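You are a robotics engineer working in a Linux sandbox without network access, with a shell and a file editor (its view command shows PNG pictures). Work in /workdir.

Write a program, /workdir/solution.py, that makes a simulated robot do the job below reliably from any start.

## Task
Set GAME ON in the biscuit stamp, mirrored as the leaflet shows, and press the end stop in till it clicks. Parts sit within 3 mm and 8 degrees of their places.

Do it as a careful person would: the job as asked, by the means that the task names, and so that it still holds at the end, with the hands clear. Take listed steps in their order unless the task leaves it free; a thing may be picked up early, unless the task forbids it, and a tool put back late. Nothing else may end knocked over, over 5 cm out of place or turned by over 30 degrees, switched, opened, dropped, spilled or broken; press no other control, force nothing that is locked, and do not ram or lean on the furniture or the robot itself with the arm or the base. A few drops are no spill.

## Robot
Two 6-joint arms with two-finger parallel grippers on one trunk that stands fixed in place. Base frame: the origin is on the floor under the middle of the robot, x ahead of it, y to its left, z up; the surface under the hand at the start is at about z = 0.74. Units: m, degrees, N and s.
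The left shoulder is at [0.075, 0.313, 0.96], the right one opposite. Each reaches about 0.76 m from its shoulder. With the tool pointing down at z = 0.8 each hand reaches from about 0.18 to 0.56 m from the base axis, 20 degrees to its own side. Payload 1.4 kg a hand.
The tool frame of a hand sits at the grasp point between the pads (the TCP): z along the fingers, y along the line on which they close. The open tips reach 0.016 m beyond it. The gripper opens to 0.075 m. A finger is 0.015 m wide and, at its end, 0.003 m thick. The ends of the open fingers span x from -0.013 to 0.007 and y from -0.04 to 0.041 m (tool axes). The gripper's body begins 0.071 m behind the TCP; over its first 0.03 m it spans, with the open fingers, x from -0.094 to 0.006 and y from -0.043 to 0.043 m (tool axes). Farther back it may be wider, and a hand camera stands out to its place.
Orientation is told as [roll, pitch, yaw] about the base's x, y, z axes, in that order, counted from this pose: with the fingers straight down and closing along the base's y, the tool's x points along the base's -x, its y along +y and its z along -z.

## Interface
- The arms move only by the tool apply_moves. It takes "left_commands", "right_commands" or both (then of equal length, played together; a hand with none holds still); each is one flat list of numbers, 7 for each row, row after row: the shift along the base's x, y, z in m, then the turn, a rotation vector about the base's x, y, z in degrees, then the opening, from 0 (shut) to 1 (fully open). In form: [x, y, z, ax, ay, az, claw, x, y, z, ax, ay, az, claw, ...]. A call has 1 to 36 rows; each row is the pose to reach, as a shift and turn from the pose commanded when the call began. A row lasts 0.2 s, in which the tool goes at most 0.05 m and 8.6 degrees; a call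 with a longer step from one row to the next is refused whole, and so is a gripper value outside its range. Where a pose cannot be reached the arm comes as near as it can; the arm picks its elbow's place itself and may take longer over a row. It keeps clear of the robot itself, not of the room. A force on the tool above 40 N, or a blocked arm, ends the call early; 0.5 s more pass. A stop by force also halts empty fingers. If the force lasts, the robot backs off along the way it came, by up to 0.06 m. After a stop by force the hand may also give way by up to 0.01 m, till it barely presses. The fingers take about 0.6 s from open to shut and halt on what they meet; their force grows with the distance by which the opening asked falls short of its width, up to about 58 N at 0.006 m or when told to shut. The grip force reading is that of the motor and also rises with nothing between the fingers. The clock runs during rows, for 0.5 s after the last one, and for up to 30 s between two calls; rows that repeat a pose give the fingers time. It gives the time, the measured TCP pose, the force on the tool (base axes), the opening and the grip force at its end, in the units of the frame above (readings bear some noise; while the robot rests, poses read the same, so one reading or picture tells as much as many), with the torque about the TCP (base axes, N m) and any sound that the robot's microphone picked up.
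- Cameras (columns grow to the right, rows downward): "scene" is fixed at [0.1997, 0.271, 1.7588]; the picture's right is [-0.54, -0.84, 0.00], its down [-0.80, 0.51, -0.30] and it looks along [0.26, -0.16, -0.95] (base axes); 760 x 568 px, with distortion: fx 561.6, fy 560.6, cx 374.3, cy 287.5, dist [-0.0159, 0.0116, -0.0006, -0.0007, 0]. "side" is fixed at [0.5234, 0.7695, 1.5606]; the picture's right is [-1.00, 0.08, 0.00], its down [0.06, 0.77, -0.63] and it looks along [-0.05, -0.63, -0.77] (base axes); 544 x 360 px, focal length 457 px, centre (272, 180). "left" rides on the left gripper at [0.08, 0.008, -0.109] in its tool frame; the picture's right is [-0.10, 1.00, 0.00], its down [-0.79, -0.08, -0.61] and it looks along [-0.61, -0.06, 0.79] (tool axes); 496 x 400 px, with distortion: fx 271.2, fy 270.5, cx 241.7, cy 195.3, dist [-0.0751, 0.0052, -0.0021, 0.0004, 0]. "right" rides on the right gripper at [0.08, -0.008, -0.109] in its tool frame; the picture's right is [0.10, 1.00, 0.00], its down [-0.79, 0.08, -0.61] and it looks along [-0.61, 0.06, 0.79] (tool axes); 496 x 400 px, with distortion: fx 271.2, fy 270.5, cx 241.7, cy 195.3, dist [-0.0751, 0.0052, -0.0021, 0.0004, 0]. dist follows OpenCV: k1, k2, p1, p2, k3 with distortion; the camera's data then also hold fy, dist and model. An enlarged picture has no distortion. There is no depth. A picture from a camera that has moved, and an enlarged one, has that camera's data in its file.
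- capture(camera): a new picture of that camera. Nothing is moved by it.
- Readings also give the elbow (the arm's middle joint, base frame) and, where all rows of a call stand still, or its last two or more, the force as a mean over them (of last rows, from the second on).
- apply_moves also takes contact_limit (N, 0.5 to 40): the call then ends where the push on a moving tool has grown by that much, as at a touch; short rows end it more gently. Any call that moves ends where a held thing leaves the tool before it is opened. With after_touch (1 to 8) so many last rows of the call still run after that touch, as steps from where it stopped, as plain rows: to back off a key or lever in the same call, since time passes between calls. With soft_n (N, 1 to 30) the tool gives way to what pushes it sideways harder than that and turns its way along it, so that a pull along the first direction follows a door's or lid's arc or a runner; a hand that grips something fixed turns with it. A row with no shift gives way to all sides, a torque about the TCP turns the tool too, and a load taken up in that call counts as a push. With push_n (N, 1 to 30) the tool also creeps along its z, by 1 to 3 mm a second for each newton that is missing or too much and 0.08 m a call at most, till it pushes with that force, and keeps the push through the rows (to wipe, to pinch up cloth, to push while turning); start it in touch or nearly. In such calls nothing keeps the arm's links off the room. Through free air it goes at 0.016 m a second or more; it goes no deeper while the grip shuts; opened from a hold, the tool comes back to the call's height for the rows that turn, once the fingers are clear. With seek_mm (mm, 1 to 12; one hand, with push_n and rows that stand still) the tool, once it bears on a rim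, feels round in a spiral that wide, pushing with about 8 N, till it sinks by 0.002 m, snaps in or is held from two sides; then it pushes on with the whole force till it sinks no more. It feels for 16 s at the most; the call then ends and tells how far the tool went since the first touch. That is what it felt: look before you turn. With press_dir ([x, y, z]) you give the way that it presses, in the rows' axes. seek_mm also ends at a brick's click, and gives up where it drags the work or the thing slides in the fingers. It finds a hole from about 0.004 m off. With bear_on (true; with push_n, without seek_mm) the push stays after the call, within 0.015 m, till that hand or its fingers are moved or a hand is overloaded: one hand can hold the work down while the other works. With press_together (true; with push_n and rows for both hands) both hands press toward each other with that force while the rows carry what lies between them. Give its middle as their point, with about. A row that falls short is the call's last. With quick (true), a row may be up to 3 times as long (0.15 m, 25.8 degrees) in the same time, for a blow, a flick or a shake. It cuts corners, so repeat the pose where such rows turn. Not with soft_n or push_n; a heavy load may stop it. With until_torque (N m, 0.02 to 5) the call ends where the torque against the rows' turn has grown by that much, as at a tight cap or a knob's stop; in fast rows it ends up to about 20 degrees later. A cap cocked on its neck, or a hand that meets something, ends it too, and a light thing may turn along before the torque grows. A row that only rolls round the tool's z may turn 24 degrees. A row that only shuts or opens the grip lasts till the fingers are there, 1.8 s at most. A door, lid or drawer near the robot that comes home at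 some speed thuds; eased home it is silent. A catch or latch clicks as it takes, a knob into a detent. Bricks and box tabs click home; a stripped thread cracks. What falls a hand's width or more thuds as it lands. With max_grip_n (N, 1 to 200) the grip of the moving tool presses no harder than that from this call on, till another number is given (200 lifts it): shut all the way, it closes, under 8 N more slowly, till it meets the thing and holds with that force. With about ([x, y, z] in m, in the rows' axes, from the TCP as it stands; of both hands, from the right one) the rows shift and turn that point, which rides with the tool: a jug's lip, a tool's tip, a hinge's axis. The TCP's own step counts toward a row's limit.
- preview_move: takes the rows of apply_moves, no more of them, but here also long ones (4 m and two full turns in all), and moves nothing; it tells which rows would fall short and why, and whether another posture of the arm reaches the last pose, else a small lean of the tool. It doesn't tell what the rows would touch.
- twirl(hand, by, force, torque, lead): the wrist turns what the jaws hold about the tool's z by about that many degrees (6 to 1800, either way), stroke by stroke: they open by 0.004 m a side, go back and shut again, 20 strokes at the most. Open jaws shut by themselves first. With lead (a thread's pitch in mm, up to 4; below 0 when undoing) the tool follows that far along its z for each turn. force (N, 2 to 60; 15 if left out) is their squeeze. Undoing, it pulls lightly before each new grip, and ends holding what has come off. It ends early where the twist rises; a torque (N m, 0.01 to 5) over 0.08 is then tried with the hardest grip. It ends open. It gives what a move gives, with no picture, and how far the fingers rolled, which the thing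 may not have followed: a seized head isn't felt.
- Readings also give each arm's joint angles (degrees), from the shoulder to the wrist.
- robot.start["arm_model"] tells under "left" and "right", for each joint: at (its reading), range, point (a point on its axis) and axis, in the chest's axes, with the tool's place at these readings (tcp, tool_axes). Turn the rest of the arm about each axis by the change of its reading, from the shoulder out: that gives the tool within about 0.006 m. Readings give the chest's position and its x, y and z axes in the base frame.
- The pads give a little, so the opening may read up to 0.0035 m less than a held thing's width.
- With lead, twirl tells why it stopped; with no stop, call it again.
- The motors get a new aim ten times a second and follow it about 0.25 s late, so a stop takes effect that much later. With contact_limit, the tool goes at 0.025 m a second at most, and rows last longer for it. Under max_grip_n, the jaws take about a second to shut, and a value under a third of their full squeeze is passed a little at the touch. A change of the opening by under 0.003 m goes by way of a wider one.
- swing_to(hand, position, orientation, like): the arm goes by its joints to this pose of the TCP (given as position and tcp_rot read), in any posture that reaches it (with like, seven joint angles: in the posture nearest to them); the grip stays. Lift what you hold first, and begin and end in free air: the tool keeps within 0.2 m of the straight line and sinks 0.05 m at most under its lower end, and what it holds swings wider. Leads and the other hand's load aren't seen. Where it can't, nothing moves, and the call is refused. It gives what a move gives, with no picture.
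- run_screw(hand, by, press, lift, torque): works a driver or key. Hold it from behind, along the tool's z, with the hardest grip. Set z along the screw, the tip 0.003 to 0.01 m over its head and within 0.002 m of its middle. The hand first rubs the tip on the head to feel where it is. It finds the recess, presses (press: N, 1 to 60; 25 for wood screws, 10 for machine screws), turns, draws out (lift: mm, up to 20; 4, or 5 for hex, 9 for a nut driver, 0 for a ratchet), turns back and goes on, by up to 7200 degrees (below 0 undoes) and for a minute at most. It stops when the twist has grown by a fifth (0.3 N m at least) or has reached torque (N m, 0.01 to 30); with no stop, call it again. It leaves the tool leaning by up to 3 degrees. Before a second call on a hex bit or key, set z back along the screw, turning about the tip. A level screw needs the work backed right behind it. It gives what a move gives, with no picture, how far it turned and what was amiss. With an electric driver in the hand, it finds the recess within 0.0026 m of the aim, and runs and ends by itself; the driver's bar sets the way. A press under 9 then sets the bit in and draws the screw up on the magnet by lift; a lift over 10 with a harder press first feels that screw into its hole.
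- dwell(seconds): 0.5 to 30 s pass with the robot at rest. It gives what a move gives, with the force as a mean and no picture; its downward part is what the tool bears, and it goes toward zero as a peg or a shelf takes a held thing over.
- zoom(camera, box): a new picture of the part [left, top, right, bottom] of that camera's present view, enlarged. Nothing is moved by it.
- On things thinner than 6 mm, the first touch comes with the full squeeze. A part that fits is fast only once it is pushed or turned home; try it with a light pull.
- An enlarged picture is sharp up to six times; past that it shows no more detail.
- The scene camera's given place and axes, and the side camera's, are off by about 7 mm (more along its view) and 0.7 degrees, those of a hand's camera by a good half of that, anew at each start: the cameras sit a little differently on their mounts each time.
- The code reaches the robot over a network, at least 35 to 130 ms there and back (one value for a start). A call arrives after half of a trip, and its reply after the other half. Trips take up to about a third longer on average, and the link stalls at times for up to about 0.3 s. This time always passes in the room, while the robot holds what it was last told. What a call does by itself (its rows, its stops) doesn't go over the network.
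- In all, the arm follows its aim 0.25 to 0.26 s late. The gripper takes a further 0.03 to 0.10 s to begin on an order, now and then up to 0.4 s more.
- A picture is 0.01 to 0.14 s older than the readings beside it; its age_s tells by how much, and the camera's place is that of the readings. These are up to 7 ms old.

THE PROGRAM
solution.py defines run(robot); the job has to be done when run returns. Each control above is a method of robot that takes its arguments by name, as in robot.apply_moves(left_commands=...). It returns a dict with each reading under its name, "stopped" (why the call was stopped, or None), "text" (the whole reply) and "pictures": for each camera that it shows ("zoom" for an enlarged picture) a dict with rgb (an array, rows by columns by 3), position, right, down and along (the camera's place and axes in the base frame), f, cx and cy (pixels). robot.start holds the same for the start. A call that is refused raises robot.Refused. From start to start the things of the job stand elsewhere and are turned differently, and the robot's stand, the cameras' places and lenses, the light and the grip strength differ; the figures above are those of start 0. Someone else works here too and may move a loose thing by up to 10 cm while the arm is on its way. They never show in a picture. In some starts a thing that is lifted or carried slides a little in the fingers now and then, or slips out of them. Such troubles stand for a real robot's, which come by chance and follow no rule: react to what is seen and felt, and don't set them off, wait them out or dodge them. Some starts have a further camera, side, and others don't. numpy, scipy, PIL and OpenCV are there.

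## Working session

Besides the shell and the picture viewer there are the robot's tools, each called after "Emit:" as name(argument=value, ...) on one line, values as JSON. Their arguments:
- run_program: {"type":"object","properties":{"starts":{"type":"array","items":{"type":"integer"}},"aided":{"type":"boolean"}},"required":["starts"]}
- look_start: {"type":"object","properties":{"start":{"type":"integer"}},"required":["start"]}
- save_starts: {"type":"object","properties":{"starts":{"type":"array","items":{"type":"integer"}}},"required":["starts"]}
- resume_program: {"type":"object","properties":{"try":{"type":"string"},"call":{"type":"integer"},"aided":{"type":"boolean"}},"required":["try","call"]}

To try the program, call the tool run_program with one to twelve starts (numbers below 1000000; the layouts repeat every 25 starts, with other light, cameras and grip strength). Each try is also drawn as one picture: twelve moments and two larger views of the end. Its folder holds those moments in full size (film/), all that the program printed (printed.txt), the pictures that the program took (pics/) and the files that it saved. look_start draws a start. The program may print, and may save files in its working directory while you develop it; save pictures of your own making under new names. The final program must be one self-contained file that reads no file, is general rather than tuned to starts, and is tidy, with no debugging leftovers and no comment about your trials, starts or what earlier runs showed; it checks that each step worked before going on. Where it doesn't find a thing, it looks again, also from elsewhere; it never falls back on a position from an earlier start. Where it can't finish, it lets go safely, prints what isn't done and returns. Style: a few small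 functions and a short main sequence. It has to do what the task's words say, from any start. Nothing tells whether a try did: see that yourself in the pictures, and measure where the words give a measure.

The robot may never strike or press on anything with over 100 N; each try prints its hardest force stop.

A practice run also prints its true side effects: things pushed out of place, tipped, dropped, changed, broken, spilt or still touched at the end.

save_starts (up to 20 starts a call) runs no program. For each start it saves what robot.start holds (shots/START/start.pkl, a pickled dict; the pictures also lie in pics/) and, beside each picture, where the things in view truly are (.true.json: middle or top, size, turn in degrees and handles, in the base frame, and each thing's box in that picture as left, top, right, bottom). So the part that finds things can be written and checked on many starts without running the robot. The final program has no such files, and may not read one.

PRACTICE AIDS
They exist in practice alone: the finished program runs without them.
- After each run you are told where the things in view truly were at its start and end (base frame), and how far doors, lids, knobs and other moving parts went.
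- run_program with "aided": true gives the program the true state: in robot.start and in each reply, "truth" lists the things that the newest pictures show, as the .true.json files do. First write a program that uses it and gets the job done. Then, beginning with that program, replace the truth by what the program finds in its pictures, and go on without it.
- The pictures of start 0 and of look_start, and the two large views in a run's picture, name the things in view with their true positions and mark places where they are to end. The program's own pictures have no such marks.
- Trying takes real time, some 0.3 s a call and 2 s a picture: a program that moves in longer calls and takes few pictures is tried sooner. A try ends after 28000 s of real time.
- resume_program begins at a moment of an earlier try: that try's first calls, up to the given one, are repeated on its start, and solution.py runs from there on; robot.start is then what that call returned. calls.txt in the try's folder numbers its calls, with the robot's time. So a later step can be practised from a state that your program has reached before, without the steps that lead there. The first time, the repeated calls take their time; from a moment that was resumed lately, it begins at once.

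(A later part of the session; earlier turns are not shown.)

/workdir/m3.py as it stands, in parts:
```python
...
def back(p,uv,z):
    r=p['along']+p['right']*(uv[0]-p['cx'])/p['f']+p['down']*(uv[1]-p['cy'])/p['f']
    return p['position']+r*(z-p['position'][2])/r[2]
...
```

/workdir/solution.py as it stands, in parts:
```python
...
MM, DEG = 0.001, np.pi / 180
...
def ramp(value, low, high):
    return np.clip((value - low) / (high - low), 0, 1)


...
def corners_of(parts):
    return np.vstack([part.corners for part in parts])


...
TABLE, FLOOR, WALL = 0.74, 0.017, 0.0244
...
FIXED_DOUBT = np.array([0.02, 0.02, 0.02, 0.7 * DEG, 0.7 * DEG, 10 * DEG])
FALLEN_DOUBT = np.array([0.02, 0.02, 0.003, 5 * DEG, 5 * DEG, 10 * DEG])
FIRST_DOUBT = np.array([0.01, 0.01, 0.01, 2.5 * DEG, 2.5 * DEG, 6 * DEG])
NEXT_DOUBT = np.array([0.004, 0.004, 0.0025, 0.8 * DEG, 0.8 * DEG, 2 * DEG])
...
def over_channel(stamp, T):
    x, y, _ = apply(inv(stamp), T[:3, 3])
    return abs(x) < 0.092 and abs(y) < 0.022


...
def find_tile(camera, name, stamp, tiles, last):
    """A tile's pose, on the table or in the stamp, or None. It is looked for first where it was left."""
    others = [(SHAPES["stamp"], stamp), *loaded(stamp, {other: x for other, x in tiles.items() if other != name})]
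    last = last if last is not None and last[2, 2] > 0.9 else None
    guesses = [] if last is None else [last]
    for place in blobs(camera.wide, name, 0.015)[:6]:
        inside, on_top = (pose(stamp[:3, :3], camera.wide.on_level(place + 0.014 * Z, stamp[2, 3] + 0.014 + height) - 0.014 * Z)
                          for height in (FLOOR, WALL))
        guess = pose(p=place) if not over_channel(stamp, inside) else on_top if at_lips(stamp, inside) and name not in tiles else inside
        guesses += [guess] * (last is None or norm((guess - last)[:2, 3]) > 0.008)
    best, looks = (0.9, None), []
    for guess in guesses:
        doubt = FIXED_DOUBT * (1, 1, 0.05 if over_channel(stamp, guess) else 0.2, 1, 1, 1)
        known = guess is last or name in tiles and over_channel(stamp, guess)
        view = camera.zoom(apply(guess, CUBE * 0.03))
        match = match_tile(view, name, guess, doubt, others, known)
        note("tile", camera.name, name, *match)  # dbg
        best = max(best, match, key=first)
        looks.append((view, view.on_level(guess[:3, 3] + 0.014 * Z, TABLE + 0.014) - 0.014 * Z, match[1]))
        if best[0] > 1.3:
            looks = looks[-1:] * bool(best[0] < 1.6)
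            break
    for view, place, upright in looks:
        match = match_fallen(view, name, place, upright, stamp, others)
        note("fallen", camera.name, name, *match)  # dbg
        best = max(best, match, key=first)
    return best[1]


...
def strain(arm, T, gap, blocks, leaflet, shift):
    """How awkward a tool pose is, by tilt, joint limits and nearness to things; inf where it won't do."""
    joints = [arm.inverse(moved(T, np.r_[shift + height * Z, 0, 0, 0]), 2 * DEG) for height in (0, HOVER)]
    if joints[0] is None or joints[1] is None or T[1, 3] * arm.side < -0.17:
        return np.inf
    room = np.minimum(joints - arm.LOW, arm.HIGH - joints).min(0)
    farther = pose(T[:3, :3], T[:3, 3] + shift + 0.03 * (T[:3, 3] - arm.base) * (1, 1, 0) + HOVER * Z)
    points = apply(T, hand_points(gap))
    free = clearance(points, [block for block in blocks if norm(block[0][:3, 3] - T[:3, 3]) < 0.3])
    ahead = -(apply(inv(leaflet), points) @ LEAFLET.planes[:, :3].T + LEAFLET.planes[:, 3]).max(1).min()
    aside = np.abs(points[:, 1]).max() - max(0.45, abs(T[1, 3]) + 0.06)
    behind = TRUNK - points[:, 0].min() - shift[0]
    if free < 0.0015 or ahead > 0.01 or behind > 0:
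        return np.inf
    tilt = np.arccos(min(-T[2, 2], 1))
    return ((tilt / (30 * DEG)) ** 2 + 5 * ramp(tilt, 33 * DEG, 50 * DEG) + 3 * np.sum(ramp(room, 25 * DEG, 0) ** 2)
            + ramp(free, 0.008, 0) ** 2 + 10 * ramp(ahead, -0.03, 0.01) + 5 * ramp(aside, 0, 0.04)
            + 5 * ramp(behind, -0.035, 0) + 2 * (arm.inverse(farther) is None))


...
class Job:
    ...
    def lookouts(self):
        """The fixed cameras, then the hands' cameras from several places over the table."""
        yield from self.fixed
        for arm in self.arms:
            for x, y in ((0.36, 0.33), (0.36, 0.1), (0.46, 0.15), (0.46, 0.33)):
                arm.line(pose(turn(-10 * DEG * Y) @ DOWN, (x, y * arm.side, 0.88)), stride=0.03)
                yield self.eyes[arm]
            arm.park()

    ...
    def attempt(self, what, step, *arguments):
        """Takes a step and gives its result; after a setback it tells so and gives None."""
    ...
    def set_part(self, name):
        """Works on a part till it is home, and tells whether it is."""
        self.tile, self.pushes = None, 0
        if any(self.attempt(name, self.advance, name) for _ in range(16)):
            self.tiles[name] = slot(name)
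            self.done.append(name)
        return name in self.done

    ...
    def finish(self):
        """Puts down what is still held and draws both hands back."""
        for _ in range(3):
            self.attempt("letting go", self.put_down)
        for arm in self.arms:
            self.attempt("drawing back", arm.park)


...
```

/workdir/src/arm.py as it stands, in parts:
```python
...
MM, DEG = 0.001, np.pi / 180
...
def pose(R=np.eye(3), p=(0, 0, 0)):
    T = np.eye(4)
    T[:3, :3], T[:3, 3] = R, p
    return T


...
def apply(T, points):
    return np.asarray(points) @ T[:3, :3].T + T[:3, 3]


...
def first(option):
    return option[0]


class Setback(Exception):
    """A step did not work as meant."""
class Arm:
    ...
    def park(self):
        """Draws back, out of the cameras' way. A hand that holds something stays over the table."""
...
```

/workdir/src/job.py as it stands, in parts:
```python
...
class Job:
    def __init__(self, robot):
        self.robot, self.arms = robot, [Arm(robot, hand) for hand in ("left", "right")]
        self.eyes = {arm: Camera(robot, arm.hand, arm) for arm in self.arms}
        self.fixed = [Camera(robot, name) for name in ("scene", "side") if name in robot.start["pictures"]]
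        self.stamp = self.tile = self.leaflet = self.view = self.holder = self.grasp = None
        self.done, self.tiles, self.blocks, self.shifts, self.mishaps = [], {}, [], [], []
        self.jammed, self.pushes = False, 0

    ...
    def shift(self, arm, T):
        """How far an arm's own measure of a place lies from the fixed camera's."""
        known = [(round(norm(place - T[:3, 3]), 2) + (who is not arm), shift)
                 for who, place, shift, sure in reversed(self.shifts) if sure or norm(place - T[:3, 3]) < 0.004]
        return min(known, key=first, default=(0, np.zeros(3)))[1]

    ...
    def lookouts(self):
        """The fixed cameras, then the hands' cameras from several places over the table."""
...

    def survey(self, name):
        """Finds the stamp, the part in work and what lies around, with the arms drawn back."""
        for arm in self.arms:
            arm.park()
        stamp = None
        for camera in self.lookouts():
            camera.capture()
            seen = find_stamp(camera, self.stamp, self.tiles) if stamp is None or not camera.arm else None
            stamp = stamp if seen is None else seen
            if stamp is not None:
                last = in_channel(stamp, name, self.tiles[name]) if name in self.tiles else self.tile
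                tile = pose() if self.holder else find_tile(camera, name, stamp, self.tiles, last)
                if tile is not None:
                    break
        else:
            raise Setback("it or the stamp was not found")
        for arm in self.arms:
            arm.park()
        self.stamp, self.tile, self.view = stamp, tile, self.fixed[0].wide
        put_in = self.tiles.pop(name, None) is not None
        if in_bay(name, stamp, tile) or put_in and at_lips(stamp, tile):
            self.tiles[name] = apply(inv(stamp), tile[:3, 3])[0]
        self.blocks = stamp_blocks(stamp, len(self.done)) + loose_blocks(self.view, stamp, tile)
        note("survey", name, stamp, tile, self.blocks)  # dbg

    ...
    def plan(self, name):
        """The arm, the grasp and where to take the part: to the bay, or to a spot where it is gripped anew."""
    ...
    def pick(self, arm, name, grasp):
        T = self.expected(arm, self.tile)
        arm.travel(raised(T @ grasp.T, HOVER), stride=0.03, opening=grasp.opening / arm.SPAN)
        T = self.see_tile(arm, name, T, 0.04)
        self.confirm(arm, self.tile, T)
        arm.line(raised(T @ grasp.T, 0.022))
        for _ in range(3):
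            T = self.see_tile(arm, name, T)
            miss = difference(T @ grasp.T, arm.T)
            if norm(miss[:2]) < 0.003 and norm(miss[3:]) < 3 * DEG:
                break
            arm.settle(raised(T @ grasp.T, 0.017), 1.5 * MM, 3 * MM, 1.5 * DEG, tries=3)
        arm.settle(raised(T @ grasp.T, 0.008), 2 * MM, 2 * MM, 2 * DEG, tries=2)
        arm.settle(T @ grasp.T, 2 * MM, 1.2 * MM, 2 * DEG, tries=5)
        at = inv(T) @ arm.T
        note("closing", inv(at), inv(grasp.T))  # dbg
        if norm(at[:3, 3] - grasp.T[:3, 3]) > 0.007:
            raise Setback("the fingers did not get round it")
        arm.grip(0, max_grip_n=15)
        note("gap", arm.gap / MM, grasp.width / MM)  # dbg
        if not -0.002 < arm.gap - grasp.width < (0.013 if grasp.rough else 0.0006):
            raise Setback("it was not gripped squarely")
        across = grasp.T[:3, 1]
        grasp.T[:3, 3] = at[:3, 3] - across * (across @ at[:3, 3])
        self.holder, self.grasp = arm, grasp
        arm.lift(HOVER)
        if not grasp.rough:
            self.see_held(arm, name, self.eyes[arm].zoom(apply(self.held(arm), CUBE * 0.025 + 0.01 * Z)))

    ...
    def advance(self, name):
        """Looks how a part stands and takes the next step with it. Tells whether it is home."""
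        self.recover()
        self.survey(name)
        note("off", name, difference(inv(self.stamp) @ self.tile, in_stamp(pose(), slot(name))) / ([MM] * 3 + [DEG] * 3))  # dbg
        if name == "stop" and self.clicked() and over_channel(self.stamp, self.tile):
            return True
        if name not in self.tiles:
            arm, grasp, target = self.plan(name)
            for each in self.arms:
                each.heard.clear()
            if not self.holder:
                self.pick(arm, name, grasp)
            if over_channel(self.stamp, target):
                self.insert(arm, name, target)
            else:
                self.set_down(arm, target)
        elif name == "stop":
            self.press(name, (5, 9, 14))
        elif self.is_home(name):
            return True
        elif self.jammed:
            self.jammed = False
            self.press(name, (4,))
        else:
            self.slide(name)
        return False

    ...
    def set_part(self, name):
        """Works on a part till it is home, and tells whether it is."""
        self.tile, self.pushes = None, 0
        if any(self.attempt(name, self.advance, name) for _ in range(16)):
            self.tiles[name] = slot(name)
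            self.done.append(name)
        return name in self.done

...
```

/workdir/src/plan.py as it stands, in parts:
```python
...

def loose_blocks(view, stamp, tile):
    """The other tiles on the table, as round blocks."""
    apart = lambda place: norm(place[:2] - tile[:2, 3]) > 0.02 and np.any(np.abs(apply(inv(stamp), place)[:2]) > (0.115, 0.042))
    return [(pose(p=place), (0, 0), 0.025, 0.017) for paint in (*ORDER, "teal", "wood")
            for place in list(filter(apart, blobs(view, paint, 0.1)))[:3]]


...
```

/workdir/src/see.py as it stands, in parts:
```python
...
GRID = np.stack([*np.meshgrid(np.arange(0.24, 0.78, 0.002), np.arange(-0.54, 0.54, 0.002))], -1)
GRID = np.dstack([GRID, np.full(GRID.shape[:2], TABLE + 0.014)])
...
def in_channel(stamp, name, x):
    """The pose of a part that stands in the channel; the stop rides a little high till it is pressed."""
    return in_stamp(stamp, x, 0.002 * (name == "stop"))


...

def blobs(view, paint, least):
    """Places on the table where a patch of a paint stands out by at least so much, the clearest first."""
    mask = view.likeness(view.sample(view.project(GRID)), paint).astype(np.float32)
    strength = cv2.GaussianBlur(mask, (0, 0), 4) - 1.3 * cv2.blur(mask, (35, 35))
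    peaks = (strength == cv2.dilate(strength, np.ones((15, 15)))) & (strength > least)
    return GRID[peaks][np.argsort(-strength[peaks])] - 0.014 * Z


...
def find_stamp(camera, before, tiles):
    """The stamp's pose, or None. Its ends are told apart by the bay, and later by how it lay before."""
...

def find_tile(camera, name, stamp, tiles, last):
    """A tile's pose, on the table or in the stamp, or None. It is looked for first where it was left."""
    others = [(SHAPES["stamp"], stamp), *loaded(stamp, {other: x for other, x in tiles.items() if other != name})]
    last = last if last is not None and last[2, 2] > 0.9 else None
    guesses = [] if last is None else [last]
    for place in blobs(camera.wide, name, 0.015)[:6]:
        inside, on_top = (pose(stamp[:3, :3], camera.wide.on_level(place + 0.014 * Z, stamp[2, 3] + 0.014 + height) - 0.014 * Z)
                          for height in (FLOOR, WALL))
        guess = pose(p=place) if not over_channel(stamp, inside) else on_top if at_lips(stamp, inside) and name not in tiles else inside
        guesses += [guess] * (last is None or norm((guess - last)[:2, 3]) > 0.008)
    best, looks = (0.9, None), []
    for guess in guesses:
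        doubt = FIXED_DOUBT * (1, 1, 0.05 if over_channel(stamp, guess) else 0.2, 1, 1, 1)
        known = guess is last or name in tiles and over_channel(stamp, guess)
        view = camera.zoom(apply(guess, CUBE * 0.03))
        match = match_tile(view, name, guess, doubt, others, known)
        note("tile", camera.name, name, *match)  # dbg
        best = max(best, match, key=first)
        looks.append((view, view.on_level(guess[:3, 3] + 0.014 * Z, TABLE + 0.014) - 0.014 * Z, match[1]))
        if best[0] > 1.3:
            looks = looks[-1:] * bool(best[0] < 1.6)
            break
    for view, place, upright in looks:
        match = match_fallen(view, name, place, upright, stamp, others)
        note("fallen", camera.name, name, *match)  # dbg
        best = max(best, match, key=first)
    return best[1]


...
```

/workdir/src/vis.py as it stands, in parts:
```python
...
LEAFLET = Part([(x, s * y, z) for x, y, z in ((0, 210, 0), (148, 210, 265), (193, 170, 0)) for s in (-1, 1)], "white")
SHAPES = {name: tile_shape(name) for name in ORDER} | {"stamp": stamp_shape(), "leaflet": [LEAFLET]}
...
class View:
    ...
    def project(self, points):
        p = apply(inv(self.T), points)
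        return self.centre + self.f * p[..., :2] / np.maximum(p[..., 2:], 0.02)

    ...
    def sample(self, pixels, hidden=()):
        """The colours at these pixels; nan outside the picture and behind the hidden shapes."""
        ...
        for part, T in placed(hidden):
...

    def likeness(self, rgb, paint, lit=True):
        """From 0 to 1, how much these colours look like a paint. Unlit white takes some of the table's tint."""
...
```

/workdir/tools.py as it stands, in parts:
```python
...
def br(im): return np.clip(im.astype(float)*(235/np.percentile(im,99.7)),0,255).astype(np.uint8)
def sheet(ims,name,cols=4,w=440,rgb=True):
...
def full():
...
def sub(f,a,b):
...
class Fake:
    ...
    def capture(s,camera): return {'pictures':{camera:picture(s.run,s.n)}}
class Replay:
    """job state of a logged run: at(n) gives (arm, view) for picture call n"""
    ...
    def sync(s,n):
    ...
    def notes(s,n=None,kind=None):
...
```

Emit:
run_program(starts=[1012,1037,1062,1087], aided=true)

```text
start 1012: the program ran to its end; ended at 1768 s after 388 calls; force stops 0; side effects: none; picture: runs/022_start1012/film.png
truly, at the start (base frame, m): biscuit stamp middle [0.345, 0.009, 0.756], turned -77.0 degrees; purple letter tile middle [0.602, 0.074, 0.75], turned -17.0 degrees; blue letter tile middle [0.454, -0.044, 0.75], turned 82.0 degrees; blank tile middle [0.523, 0.123, 0.749], turned -147.0 degrees; green letter tile middle [0.493, -0.155, 0.754], turned 164.0 degrees; pink letter tile middle [0.509, 0.023, 0.75], turned -126.0 degrees; orange letter tile middle [0.556, -0.053, 0.75], turned -93.0 degrees; red letter tile middle [0.48, 0.076, 0.75], turned -70.0 degrees; end stop middle [0.738, -0.218, 0.749], turned -88.0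 degrees; brown letter tile middle [0.474, -0.27, 0.754], turned -94.0 degrees; cream tile tray middle [0.507, -0.217, 0.745], turned -86.0 degrees; teal letter tile middle [0.511, 0.286, 0.754], turned -89.0 degrees; grey tile tray middle [0.511, 0.286, 0.745], turned -89.0 degrees; folded blue t-shirt middle [0.492, 0.771, 0.771], turned -89.0 degrees
truly, at the end (base frame, m): biscuit stamp middle [0.345, 0.009, 0.756], turned -77.0 degrees; purple letter tile middle [0.602, 0.074, 0.75], turned -17.0 degrees; blue letter tile middle [0.454, -0.044, 0.75], turned 82.0 degrees; blank tile middle [0.523, 0.123, 0.749], turned -147.0 degrees; green letter tile middle [0.493, -0.155, 0.754], turned 164.0 degrees; pink letter tile middle [0.509, 0.023, 0.75], turned -126.0 degrees; orange letter tile middle [0.556, -0.053, 0.75], turned -93.0 degrees; red letter tile middle [0.48, 0.076, 0.75], turned -70.0 degrees; end stop middle [0.738, -0.218, 0.749], turned -88.0 degrees; brown letter tile middle [0.474, -0.27, 0.754], turned -94.0 degrees; teal letter tile middle [0.511, 0.286, 0.754], turned -89.0 degrees; grey tile tray middle [0.511, 0.286, 0.745], turned -89.0 degrees; cream tile tray middle [0.507, -0.217, 0.745], turned -86.0 degrees
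stop: it or the bay is out of reach
stop: it or the bay is out of reach
stop: it or the bay is out of reach
stop: it or the bay is out of reach
stop: it or the bay is out of reach
stop: it or the bay is out of reach
stop: it or the bay is out of reach
stop: it or the bay is out of reach
stop: it or the bay is out of reach
stop: it or the bay is out of reach
stop: it or the bay is out of reach
stop: it or the bay is out of reach
stop: it or the bay is out of reach
stop: it or the bay is out of reach
stop: it or the bay is out of reach
stop: it or the bay is out of reach
False

start 1037: the program ran to its end; ended at 258 s after 98 calls; force stops 0; side effects: none; picture: runs/022_start1037/film.png
truly, at the start (base frame, m): biscuit stamp middle [0.345, 0.009, 0.756], turned -77.0 degrees; purple letter tile middle [0.602, 0.074, 0.75], turned -17.0 degrees; blue letter tile middle [0.454, -0.044, 0.75], turned 82.0 degrees; blank tile middle [0.523, 0.123, 0.749], turned -147.0 degrees; green letter tile middle [0.493, -0.155, 0.754], turned 164.0 degrees; pink letter tile middle [0.509, 0.023, 0.75], turned -126.0 degrees; orange letter tile middle [0.556, -0.053, 0.75], turned -93.0 degrees; red letter tile middle [0.48, 0.076, 0.75], turned -70.0 degrees; end stop middle [0.738, -0.218, 0.749], turned -88.0 degrees; brown letter tile middle [0.474, -0.27, 0.754], turned -94.0 degrees; cream tile tray middle [0.507, -0.217, 0.745], turned -86.0 degrees; teal letter tile middle [0.511, 0.286, 0.754], turned -89.0 degrees; grey tile tray middle [0.511, 0.286, 0.745], turned -89.0 degrees; folded blue t-shirt middle [0.492, 0.771, 0.771], turned -89.0 degrees
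truly, at the end (base frame, m): biscuit stamp middle [0.345, 0.009, 0.756], turned -77.0 degrees; purple letter tile middle [0.602, 0.074, 0.75], turned -17.0 degrees; blue letter tile middle [0.454, -0.044, 0.75], turned 82.0 degrees; blank tile middle [0.523, 0.123, 0.749], turned -147.0 degrees; green letter tile middle [0.493, -0.155, 0.754], turned 164.0 degrees; pink letter tile middle [0.509, 0.023, 0.75], turned -126.0 degrees; orange letter tile middle [0.556, -0.053, 0.75], turned -93.0 degrees; red letter tile middle [0.48, 0.076, 0.75], turned -70.0 degrees; end stop middle [0.36, -0.06, 0.767], turned 104.0 degrees; brown letter tile middle [0.474, -0.27, 0.754], turned -94.0 degrees; teal letter tile middle [0.511, 0.286, 0.754], turned -89.0 degrees; grey tile tray middle [0.511, 0.286, 0.745], turned -89.0 degrees; cream tile tray middle [0.507, -0.217, 0.745], turned -86.0 degrees
stop: something may have been moved
True

start 1062: the program ran to its end; ended at 272 s after 104 calls; force stops 0; side effects: none; picture: runs/022_start1062/film.png
truly, at the start (base frame, m): biscuit stamp middle [0.345, 0.009, 0.756], turned -77.0 degrees; purple letter tile middle [0.602, 0.074, 0.75], turned -17.0 degrees; blue letter tile middle [0.454, -0.044, 0.75], turned 82.0 degrees; blank tile middle [0.523, 0.123, 0.749], turned -147.0 degrees; green letter tile middle [0.493, -0.155, 0.754], turned 164.0 degrees; pink letter tile middle [0.509, 0.023, 0.75], turned -126.0 degrees; orange letter tile middle [0.556, -0.053, 0.75], turned -93.0 degrees; red letter tile middle [0.48, 0.076, 0.75], turned -70.0 degrees; end stop middle [0.738, -0.218, 0.749], turned -88.0 degrees; brown letter tile middle [0.474, -0.27, 0.754], turned -94.0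 degrees; cream tile tray middle [0.507, -0.217, 0.745], turned -86.0 degrees; teal letter tile middle [0.511, 0.286, 0.754], turned -89.0 degrees; grey tile tray middle [0.511, 0.286, 0.745], turned -89.0 degrees
truly, at the end (base frame, m): biscuit stamp middle [0.345, 0.009, 0.756], turned -77.0 degrees; purple letter tile middle [0.602, 0.074, 0.75], turned -17.0 degrees; blue letter tile middle [0.454, -0.044, 0.75], turned 82.0 degrees; blank tile middle [0.523, 0.123, 0.749], turned -147.0 degrees; green letter tile middle [0.493, -0.155, 0.754], turned 164.0 degrees; pink letter tile middle [0.509, 0.023, 0.75], turned -126.0 degrees; orange letter tile middle [0.556, -0.053, 0.75], turned -93.0 degrees; red letter tile middle [0.48, 0.076, 0.75], turned -70.0 degrees; end stop middle [0.36, -0.06, 0.767], turned 103.0 degrees; brown letter tile middle [0.474, -0.27, 0.754], turned -94.0 degrees; teal letter tile middle [0.511, 0.286, 0.754], turned -89.0 degrees; grey tile tray middle [0.511, 0.286, 0.745], turned -89.0 degrees; cream tile tray middle [0.507, -0.217, 0.745], turned -86.0 degrees
stop: it is not where it was seen
stop: something may have been moved
True

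start 1087: the program ran to its end; ended at 210 s after 88 calls; force stops 0; side effects: none; picture: runs/022_start1087/film.png
truly, at the start (base frame, m): biscuit stamp middle [0.345, 0.009, 0.756], turned -77.0 degrees; purple letter tile middle [0.602, 0.074, 0.75], turned -17.0 degrees; blue letter tile middle [0.454, -0.044, 0.75], turned 82.0 degrees; blank tile middle [0.523, 0.123, 0.749], turned -147.0 degrees; green letter tile middle [0.493, -0.155, 0.754], turned 164.0 degrees; pink letter tile middle [0.509, 0.023, 0.75], turned -126.0 degrees; orange letter tile middle [0.556, -0.053, 0.75], turned -93.0 degrees; red letter tile middle [0.48, 0.076, 0.75], turned -70.0 degrees; end stop middle [0.738, -0.218, 0.749], turned -88.0 degrees; brown letter tile middle [0.474, -0.27, 0.754], turned -94.0 degrees; cream tile tray middle [0.507, -0.217, 0.745], turned -86.0 degrees; teal letter tile middle [0.511, 0.286, 0.754], turned -89.0 degrees; grey tile tray middle [0.511, 0.286, 0.745], turned -89.0 degrees; folded blue t-shirt middle [0.492, 0.771, 0.771], turned -89.0 degrees
truly, at the end (base frame, m): biscuit stamp middle [0.345, 0.009, 0.756], turned -77.0 degrees; purple letter tile middle [0.602, 0.074, 0.75], turned -17.0 degrees; blue letter tile middle [0.454, -0.044, 0.75], turned 82.0 degrees; blank tile middle [0.523, 0.123, 0.749], turned -147.0 degrees; green letter tile middle [0.494, -0.156, 0.754], turned 164.0 degrees; pink letter tile middle [0.509, 0.023, 0.75], turned -126.0 degrees; orange letter tile middle [0.556, -0.053, 0.75], turned -93.0 degrees; red letter tile middle [0.48, 0.076, 0.75], turned -70.0 degrees; end stop middle [0.36, -0.061, 0.767], turned -78.0 degrees; brown letter tile middle [0.475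, -0.27, 0.754], turned -94.0 degrees; teal letter tile middle [0.511, 0.286, 0.754], turned -89.0 degrees; grey tile tray middle [0.511, 0.286, 0.745], turned -89.0 degrees; cream tile tray middle [0.508, -0.218, 0.745], turned -86.0 degrees
True
```

```bash
cd /workdir && python3 lg.py 022_start1012 0 45 leaflet tile fallen survey plan SETBACK | cut -c1-170 | head -30; for s in 1037 1062 1087; do echo == $s; python3 lg.py 022_start$s leaflet survey plan SETBACK see_tile closing gap | cut -c1-170 | head -14; done
```

```text
9 leaflet <629.0 19.5 740.0|0.0 -0.0 -1.5>
12 tile scene stop 0.50 <673.3 -177.7 740.1|0.0 0.0 70.0>
13 tile scene stop 0.56 <681.7 -18.8 740.0|0.0 0.0 71.1>
14 tile scene stop 0.56 <678.8 161.3 740.0|0.0 -0.0 170.2>
15 tile scene stop 0.45 <724.2 -243.5 740.1|-0.0 0.0 69.2>
16 tile scene stop 0.41 <722.5 116.3 740.0|0.0 -0.0 80.3>
16 fallen scene stop 0.60 <673.6 -174.4 756.0|117.3 -1.9 -92.3>
16 fallen scene stop 0.47 <675.7 -16.1 756.0|121.5 -2.3 -109.0>
16 fallen scene stop 0.77 <678.2 163.7 756.0|122.4 1.5 -98.5>
16 fallen scene stop 0.38 <720.4 -237.2 756.0|113.4 2.8 -179.6>
16 fallen scene stop 0.21 <705.9 115.7 751.9|23.0 82.5 15.0>
19 tile side stop 0.40 <670.0 152.0 740.0|0.0 -0.0 0.0>
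20 tile side stop 0.40 <666.0 -186.0 740.0|0.0 -0.0 0.0>
21 tile side stop 0.40 <670.0 -28.0 740.0|0.0 -0.0 0.0>
22 tile side stop 0.40 <696.0 84.0 740.0|0.0 -0.0 0.0>
22 fallen side stop 0.25 <660.0 152.0 752.0|0.0 90.0 0.0>
22 fallen side stop 0.25 <656.0 -186.0 752.0|0.0 90.0 0.0>
22 fallen side stop 0.25 <660.0 -28.0 752.0|0.0 90.0 0.0>
22 fallen side stop 0.25 <686.0 84.0 752.0|0.0 90.0 0.0>
27 tile left stop 0.64 <804.6 178.7 740.5|0.0 -0.1 91.7>
27 fallen left stop 0.73 <801.5 169.0 750.3|45.5 78.6 138.6>
30 tile left stop 0.75 <793.1 -274.0 740.1|0.0 -0.0 48.3>
31 tile left stop 1.01 <773.7 172.8 738.3|0.1 -0.1 92.0>
31 fallen left stop 1.23 <787.4 -280.6 751.2|171.8 75.6 -135.3>
31 fallen left stop 1.04 <765.4 162.4 748.6|62.3 76.6 150.1>
33 survey stop <344.4 6.8 740.0|-0.2 -0.4 -76.9> <787.4 -280.6 751.2|171.8 75.6 -135.3> [29]
33 SETBACK stop it or the bay is out of reach
36 tile scene stop 0.49 <673.3 -177.7 740.1|0.0 0.0 70.0>
37 tile scene stop 0.54 <681.5 -18.9 740.0|-0.0 0.0 70.5>
38 tile scene stop 0.60 <682.3 164.0 740.1|-0.0 -0.0 81.3>
== 1037
9 leaflet <641.1 45.4 740.0|0.0 -0.0 -2.0>
12 survey stop <355.7 26.6 740.0|0.9 -0.2 -76.5> <750.8 -195.7 741.5|-0.1 -0.2 92.6> [29]
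12 plan stop 28.80 right <-2.2 8.1 24.9|180.0 55.0 105.0> 0.26 <310.0 -100.0 740.0|0.0 -0.0 180.0> False
16 see_tile stop 0.70 <741.9 -222.3 747.4|-0.8 1.0 93.4> <73.5 -20.5 37.9|-125.3 -12.3 97.0> 0.66
16 SETBACK stop something may have been moved
21 survey stop <355.6 26.6 740.0|0.9 -0.1 -76.5> <751.1 -195.4 744.1|-0.1 -0.7 92.6> [28]
21 plan stop 29.65 right <-1.8 6.8 23.7|180.0 55.0 105.0> 0.26 <330.0 -110.0 740.0|0.0 -0.0 160.0> False
25 see_tile stop 0.83 <738.7 -223.3 747.8|-1.4 -1.3 97.0> <67.1 3.9 51.6|-126.3 -7.9 96.5> 0.88
27 see_tile stop 0.79 <740.4 -221.3 745.9|-1.3 -0.5 95.7> <33.0 4.2 37.7|-126.2 -13.7 98.6> 0.65
30 see_tile stop 0.65 <741.8 -216.7 748.2|-1.4 0.1 94.8> <25.0 4.1 30.8|-125.7 -12.6 98.8> 0.68
33 see_tile stop 0.72 <741.6 -217.3 748.6|-1.5 0.5 94.4> <30.0 -0.0 30.2|-125.3 -12.4 98.5> 0.78
38 closing <15.8 -0.0 19.0|-124.6 -12.3 98.3> <15.6 -0.0 21.2|-125.9 -12.2 98.7>
39 gap 23.40 24.00
52 survey stop <355.6 26.6 740.0|0.9 -0.1 -76.5> <328.3 -119.2 740.2|0.0 -0.2 174.2> [28]
== 1062
9 leaflet <621.1 13.4 740.0|0.0 -0.0 -2.0>
12 survey stop <327.9 1.3 740.0|-0.5 -0.3 -78.0> <716.7 -231.1 740.1|0.0 0.1 91.2> [28]
12 plan stop 23.66 right <-2.2 8.1 24.9|180.0 55.0 105.0> 0.26 <400.0 -90.0 740.0|0.0 -0.0 120.0> False
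15 see_tile stop 0.16 <743.0 -221.6 742.8|-0.8 0.8 92.0> <44.1 2.8 76.0|-126.1 -11.7 97.7> 0.62
15 SETBACK stop it is not where it was seen
20 survey stop <327.9 1.4 740.0|-0.5 -0.2 -78.0> <716.5 -231.1 740.4|0.0 0.1 91.2> [28]
20 plan stop 24.57 right <-2.2 8.1 24.9|180.0 55.0 105.0> 0.26 <400.0 -90.0 740.0|0.0 -0.0 120.0> False
23 see_tile stop 0.61 <751.5 -218.2 740.2|-0.2 0.7 84.8> <42.0 0.6 84.3|-126.7 -17.9 102.3> 0.63
23 SETBACK stop something may have been moved
28 survey stop <327.9 1.4 740.0|-0.5 -0.2 -78.0> <716.6 -231.2 740.3|0.1 0.2 91.2> [28]
28 plan stop 25.63 right <-2.0 7.4 24.6|180.0 55.0 105.0> 0.26 <300.0 -140.0 740.0|0.0 -0.0 160.0> False
32 see_tile stop 0.65 <736.1 -224.8 749.2|0.4 0.7 95.5> <69.1 0.9 35.9|-124.3 -8.7 95.7> 0.62
34 see_tile stop 0.44 <739.8 -221.9 748.6|0.6 1.0 95.6> <23.9 -2.2 35.1|-126.4 -12.8 98.5> 0.77
38 see_tile stop 0.34 <737.7 -223.0 748.8|0.6 1.2 96.2> <27.2 -0.6 28.5|-124.8 -12.2 98.0> 0.78
== 1087
9 leaflet <646.0 40.7 740.0|0.0 -0.0 -1.0>
16 survey stop <350.1 25.0 740.0|0.3 0.1 -76.9> <745.5 -200.3 740.4|-0.2 -0.0 91.9> [29]
16 plan stop 25.73 right <-3.0 11.1 22.7|180.0 55.0 105.0> 0.26 <380.0 -110.0 740.0|0.0 -0.0 40.0> False
20 see_tile stop 0.93 <739.1 -222.4 748.3|-2.1 0.2 95.1> <72.2 -17.6 39.7|-126.0 -9.9 96.4> 0.67
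22 see_tile stop 0.71 <740.0 -221.8 746.5|-1.9 0.4 94.2> <42.1 -1.7 34.3|-124.6 -13.8 99.0> 0.66
29 closing <12.1 -0.5 22.4|-125.9 -12.8 98.4> <15.6 -0.0 21.2|-125.9 -12.2 98.7>
30 gap 23.70 24.00
42 survey stop <350.1 25.0 740.0|0.3 0.1 -76.9> <385.8 -125.0 740.1|0.1 0.3 50.9> [28]
42 plan stop 0.02 right <1.7 0.0 27.1|180.0 -0.0 180.0> 0.00 <366.2 -44.4 760.4|-0.3 -0.1 103.1> True
45 see_tile stop 0.79 <381.0 -134.4 738.2|0.1 -0.4 53.7> <-8.6 3.2 94.5|179.7 0.1 177.2> 0.91
47 see_tile stop 0.76 <380.4 -135.1 738.2|0.0 -0.4 53.5> <1.4 1.0 48.4|180.0 0.3 -179.9> 0.95
49 closing <1.8 0.0 27.1|-179.8 -0.2 179.5> <1.0 0.0 26.8|180.0 -0.0 180.0>
50 gap 17.20 17.80
73 survey stop <350.0 24.8 740.0|0.3 0.1 -76.9> <365.9 -44.1 759.0|0.4 0.6 -77.3> [28]
```

View /workdir/runs/022_start1087/film.png

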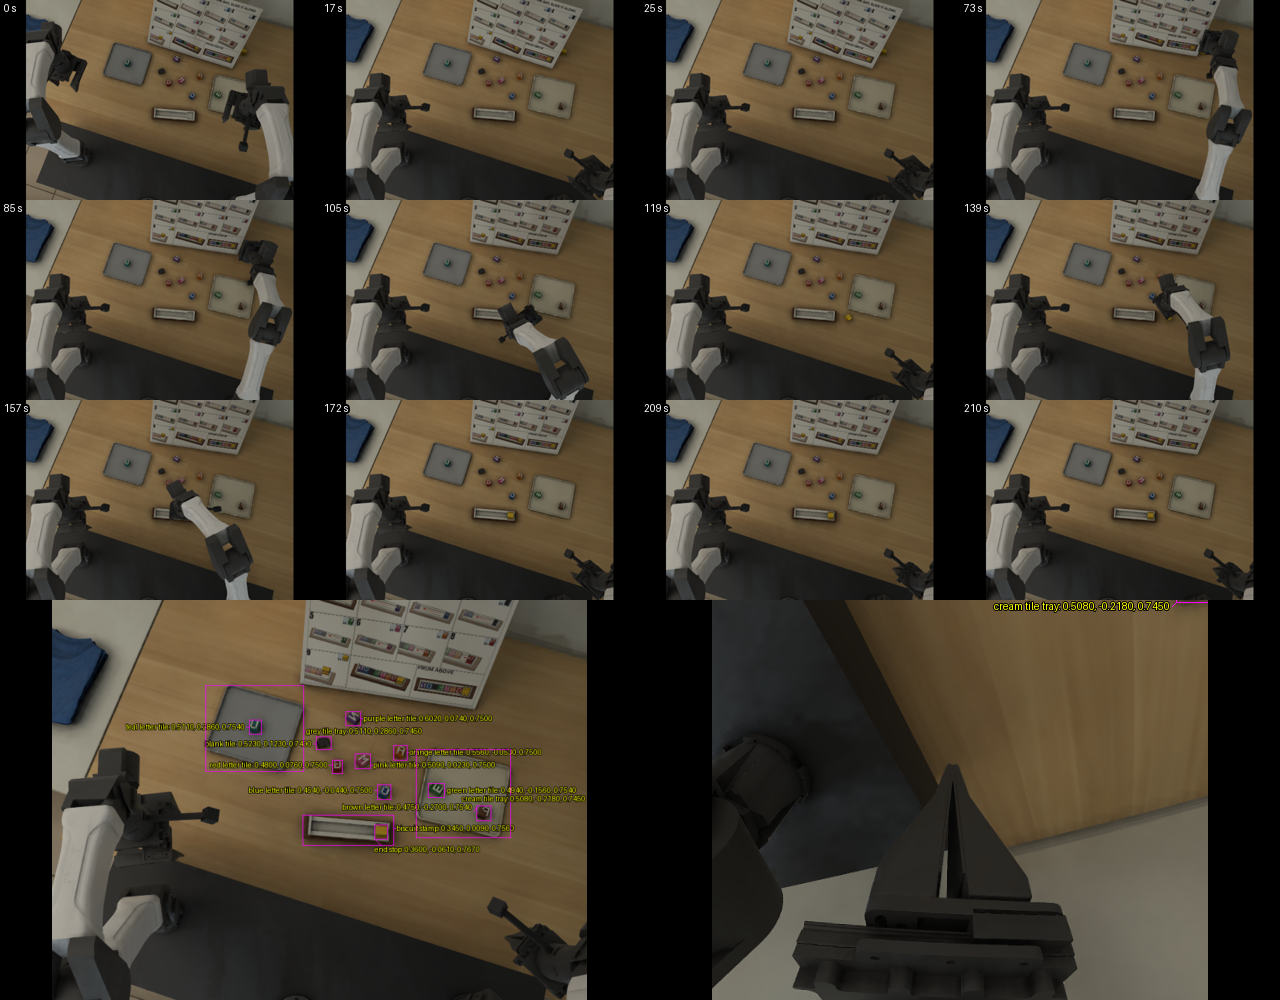

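```bash
cd /workdir && python3 - <<'E'
from tools import sub
sub('see','''def blobs(view, paint, least):
    """Places on the table where a patch of a paint stands out by at least so much, the clearest first."""
    mask = view.likeness(view.sample(view.project(GRID)), paint).astype(np.float32)
''','''def blobs(view, paint, least, leaflet):
    """Places on the table where a patch of a paint stands out by at least so much, the clearest first.
    The pictures in the leaflet are left out."""
    mask = view.likeness(view.sample(view.project(GRID), [(SHAPES["leaflet"], leaflet)]), paint).astype(np.float32)
''')
sub('see','def find_tile(camera, name, stamp, tiles, last):','def find_tile(camera, name, stamp, leaflet, tiles, last):')
sub('see','blobs(camera.wide, name, 0.015)','blobs(camera.wide, name, 0.015, leaflet)')
sub('plan','def loose_blocks(view, stamp, tile):','def loose_blocks(view, stamp, leaflet, tile):')
sub('plan','blobs(view, paint, 0.1)','blobs(view, paint, 0.1, leaflet)')
sub('job','''    def survey(self, name):
        """Finds the stamp, the part in work and what lies around, with the arms drawn back."""
        for arm in self.arms:
            arm.park()
        stamp = None
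        for camera in self.lookouts():
            camera.capture()
            seen = find_stamp(camera, self.stamp, self.tiles) if stamp is None or not camera.arm else None
            stamp = stamp if seen is None else seen
            if stamp is not None:
                last = in_channel(stamp, name, self.tiles[name]) if name in self.tiles else self.tile
                tile = pose() if self.holder else find_tile(camera, name, stamp, self.tiles, last)
                if tile is not None:
                    break
        else:
            raise Setback("it or the stamp was not found")
        for arm in self.arms:
            arm.park()
        self.stamp, self.tile, self.view = stamp, tile, self.fixed[0].wide
''','''    def sightings(self, name):
        """The poses of the stamp and of a part, from each lookout that shows the part."""
        stamp = None
        for camera in self.lookouts():
            camera.capture()
            seen = find_stamp(camera, self.stamp, self.tiles) if stamp is None or not camera.arm else None
            stamp = stamp if seen is None else seen
            if stamp is not None:
                last = in_channel(stamp, name, self.tiles[name]) if name in self.tiles else self.tile
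                tile = pose() if self.holder else find_tile(camera, name, stamp, self.leaflet, self.tiles, last)
                if tile is not None:
                    yield stamp, pose(p=-self.shift(camera.arm, tile)) @ tile if camera.arm and seen is None else tile

    def survey(self, name):
        """Finds the stamp, the part in work and what lies around, with the arms drawn back.
        After some vain tries to pick the part up, it goes by another lookout."""
        for arm in self.arms:
            arm.park()
        found = list(itertools.islice(self.sightings(name), (1, 1, 1, 2, 2, 3, 3)[self.vain % 7]))
        if not found:
            raise Setback("it or the stamp was not found")
        for arm in self.arms:
            arm.park()
        stamp, tile = found[-1]
        self.stamp, self.tile, self.view = stamp, tile, self.fixed[0].wide
''')
sub('job','loose_blocks(self.view, stamp, tile)','loose_blocks(self.view, stamp, self.leaflet, tile)')
sub('job','self.jammed, self.pushes = False, 0','self.jammed, self.pushes, self.vain = False, 0, 0')
sub('job','''            arm, grasp, target = self.plan(name)
            for each in self.arms:
                each.heard.clear()
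            if not self.holder:
                self.pick(arm, name, grasp)
''','''            self.vain += not self.holder
            arm, grasp, target = self.plan(name)
            for each in self.arms:
                each.heard.clear()
            if not self.holder:
                self.pick(arm, name, grasp)
''')
sub('job','self.holder, self.grasp = arm, grasp\n','self.holder, self.grasp, self.vain = arm, grasp, 0\n')
sub('job','self.tile, self.pushes = None, 0','self.tile, self.pushes, self.vain = None, 0, 0')
E
cat > lk.py <<'E'
from tools import *
import sys
g=full(); globals().update(g); ims=[]
run=sys.argv[1]; R=Replay(g,run); leaf=R.notes(None,'leaflet')[0][2]
for e in R.r.L:
    if e[0]=='capture' and int(sys.argv[2])<=e[1]<=int(sys.argv[3]):
        arm=R.sync(e[1]); cam=R.job.eyes[arm] if arm else [c for c in R.job.fixed if c.name==e[2]['camera']][0]
        v=cam.capture(); im=br(v.rgb).copy()
        cv2.polylines(im,[cv2.convexHull(v.project(apply(leaf,LEAFLET.corners)).astype(np.int32))],True,(255,0,0),1)
        b=blobs(v,sys.argv[4],0.015,leaf); print(e[1],cam.name,(b[:6,:2]/MM).round().tolist())
        for p in b[:6]: cv2.circle(im,tuple(v.project(p+.014*Z).astype(int)),9,(0,255,255),1)
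        ims.append(im)
sheet(ims,'a.png',3,640)
E
python3 lk.py 022_start1012 10 34 stop
```

```text
10 scene [[722.0, -234.0]]
17 side []
24 left []
26 left []
29 left []
34 scene [[722.0, -234.0]]
```

View /workdir/pics/a.png

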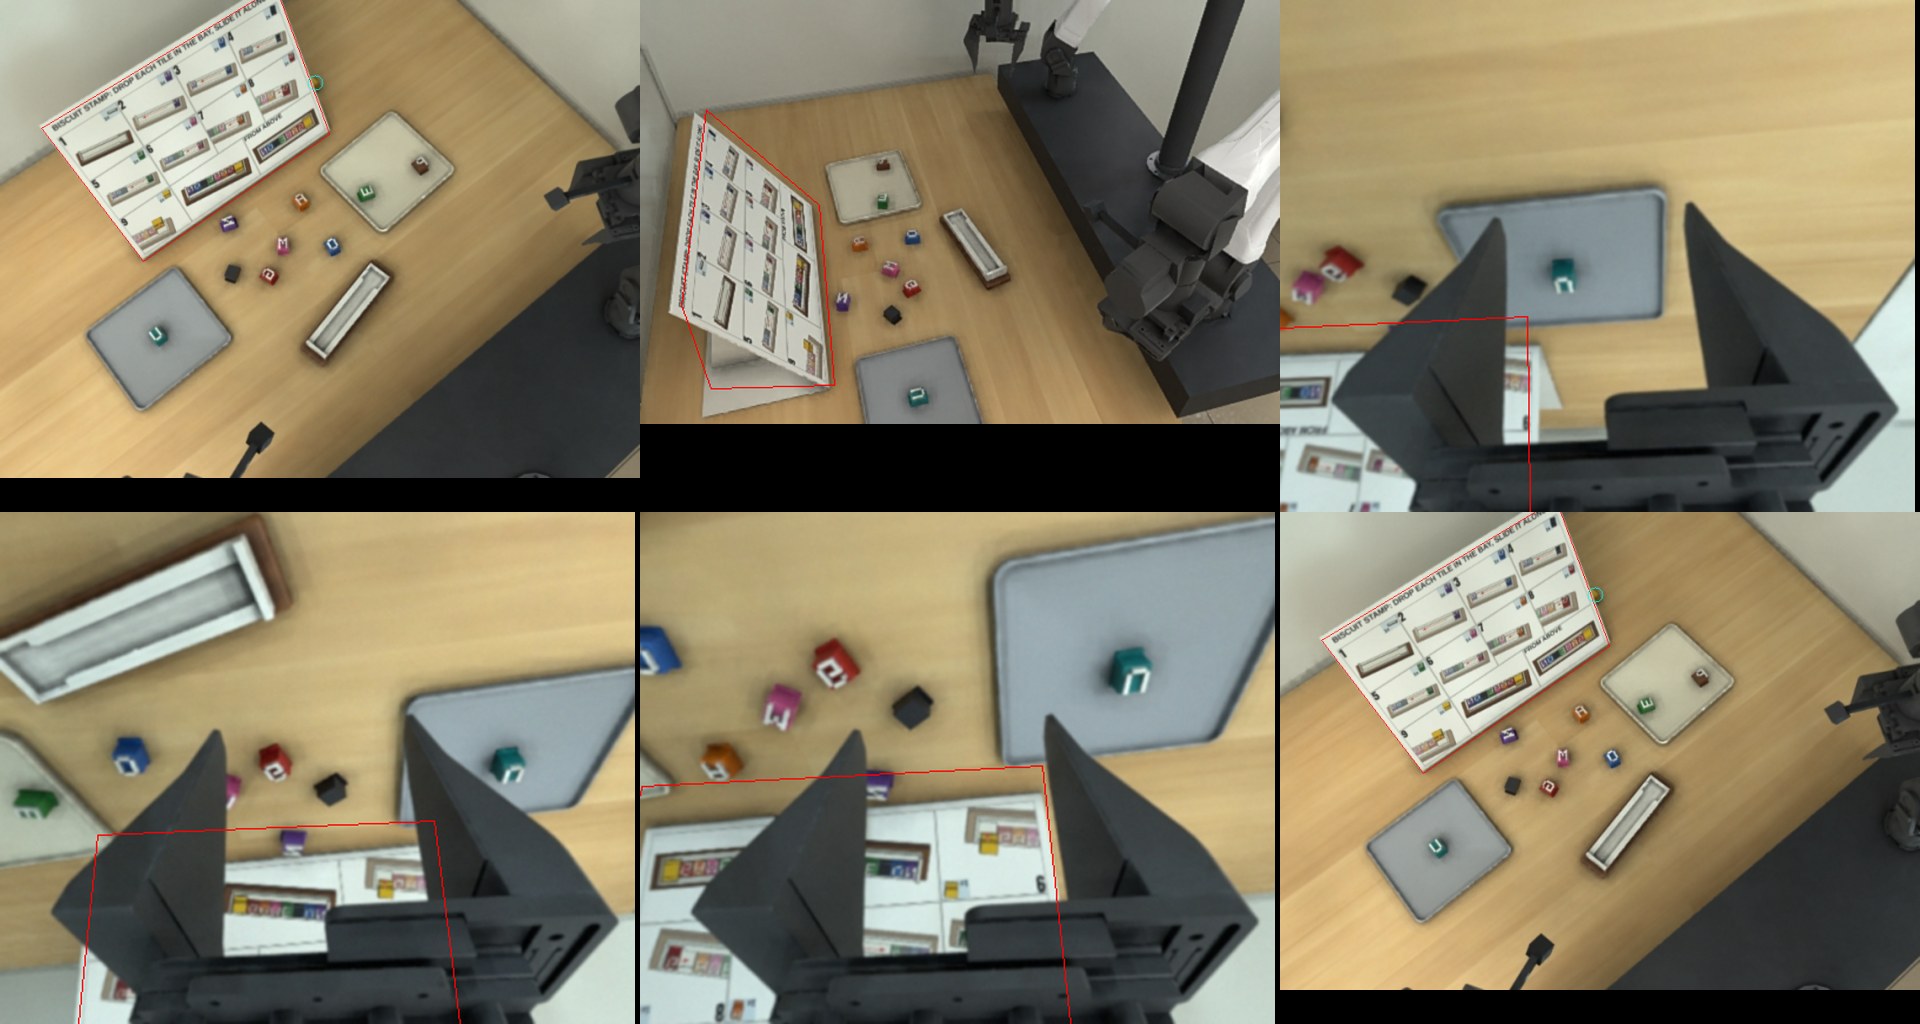

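```bash
cd /workdir && python3 - <<'E'
from tools import sub
sub('job','(x, y * arm.side, 0.88)), stride=0.03)','(x, y * arm.side, 0.88)), stride=0.03, opening=0)')
sub('see','''        doubt = FIXED_DOUBT * (1, 1, 0.05 if over_channel(stamp, guess) else 0.2, 1, 1, 1)
''','''        doubt = LOOKOUT_DOUBT if camera.arm else FIXED_DOUBT * (1, 1, 0.05 if over_channel(stamp, guess) else 0.2, 1, 1, 1)
''')
sub('see','''FIRST_DOUBT =''','''LOOKOUT_DOUBT = np.array([0.04, 0.04, 0.03, 2.5 * DEG, 2.5 * DEG, 10 * DEG])
FIRST_DOUBT =''')
sub('job','''                if tile is not None:
                    yield stamp, pose(p=-self.shift(camera.arm, tile)) @ tile if camera.arm and seen is None else tile
''','''                if tile is not None and camera.arm and seen is None:
                    tile[:2, 3] -= self.shift(camera.arm, tile)[:2]
                    tile[2, 3] += TABLE - apply(tile, corners_of(SHAPES[name]))[:, 2].min()
                if tile is not None:
                    yield stamp, tile
''')
sub('job','''        """The poses of the stamp and of a part, from each lookout that shows the part."""''',
'''        """The poses of the stamp and of a part, from each lookout that shows the part.
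        What only a hand sees from afar is set on the table, in the fixed camera's measure."""''')
sub('plan','ahead > 0.01 or','ahead > 0.02 or')
sub('plan','10 * ramp(ahead, -0.03, 0.01)','12 * ramp(ahead, -0.03, 0.02)')
E
cat > src/exp_stop.py <<'E'

_find_tile = find_tile
FIRST = []


def find_tile(camera, name, *a):
    if not camera.arm and not FIRST:
        return None
    return _find_tile(camera, name, *a)


def run(robot):
    job = Job(robot)
    _pick = job.pick
    def pick(*a):
        _pick(*a)
        FIRST.append(1)
    job.pick = pick
    if job.attempt("start", job.prepare):
        print(job.set_part("stop"))
    job.finish()
E
cat src/{arm,vis,see,plan,job,exp_stop,dev}.py > solution.py
```

```text
(no output)
```

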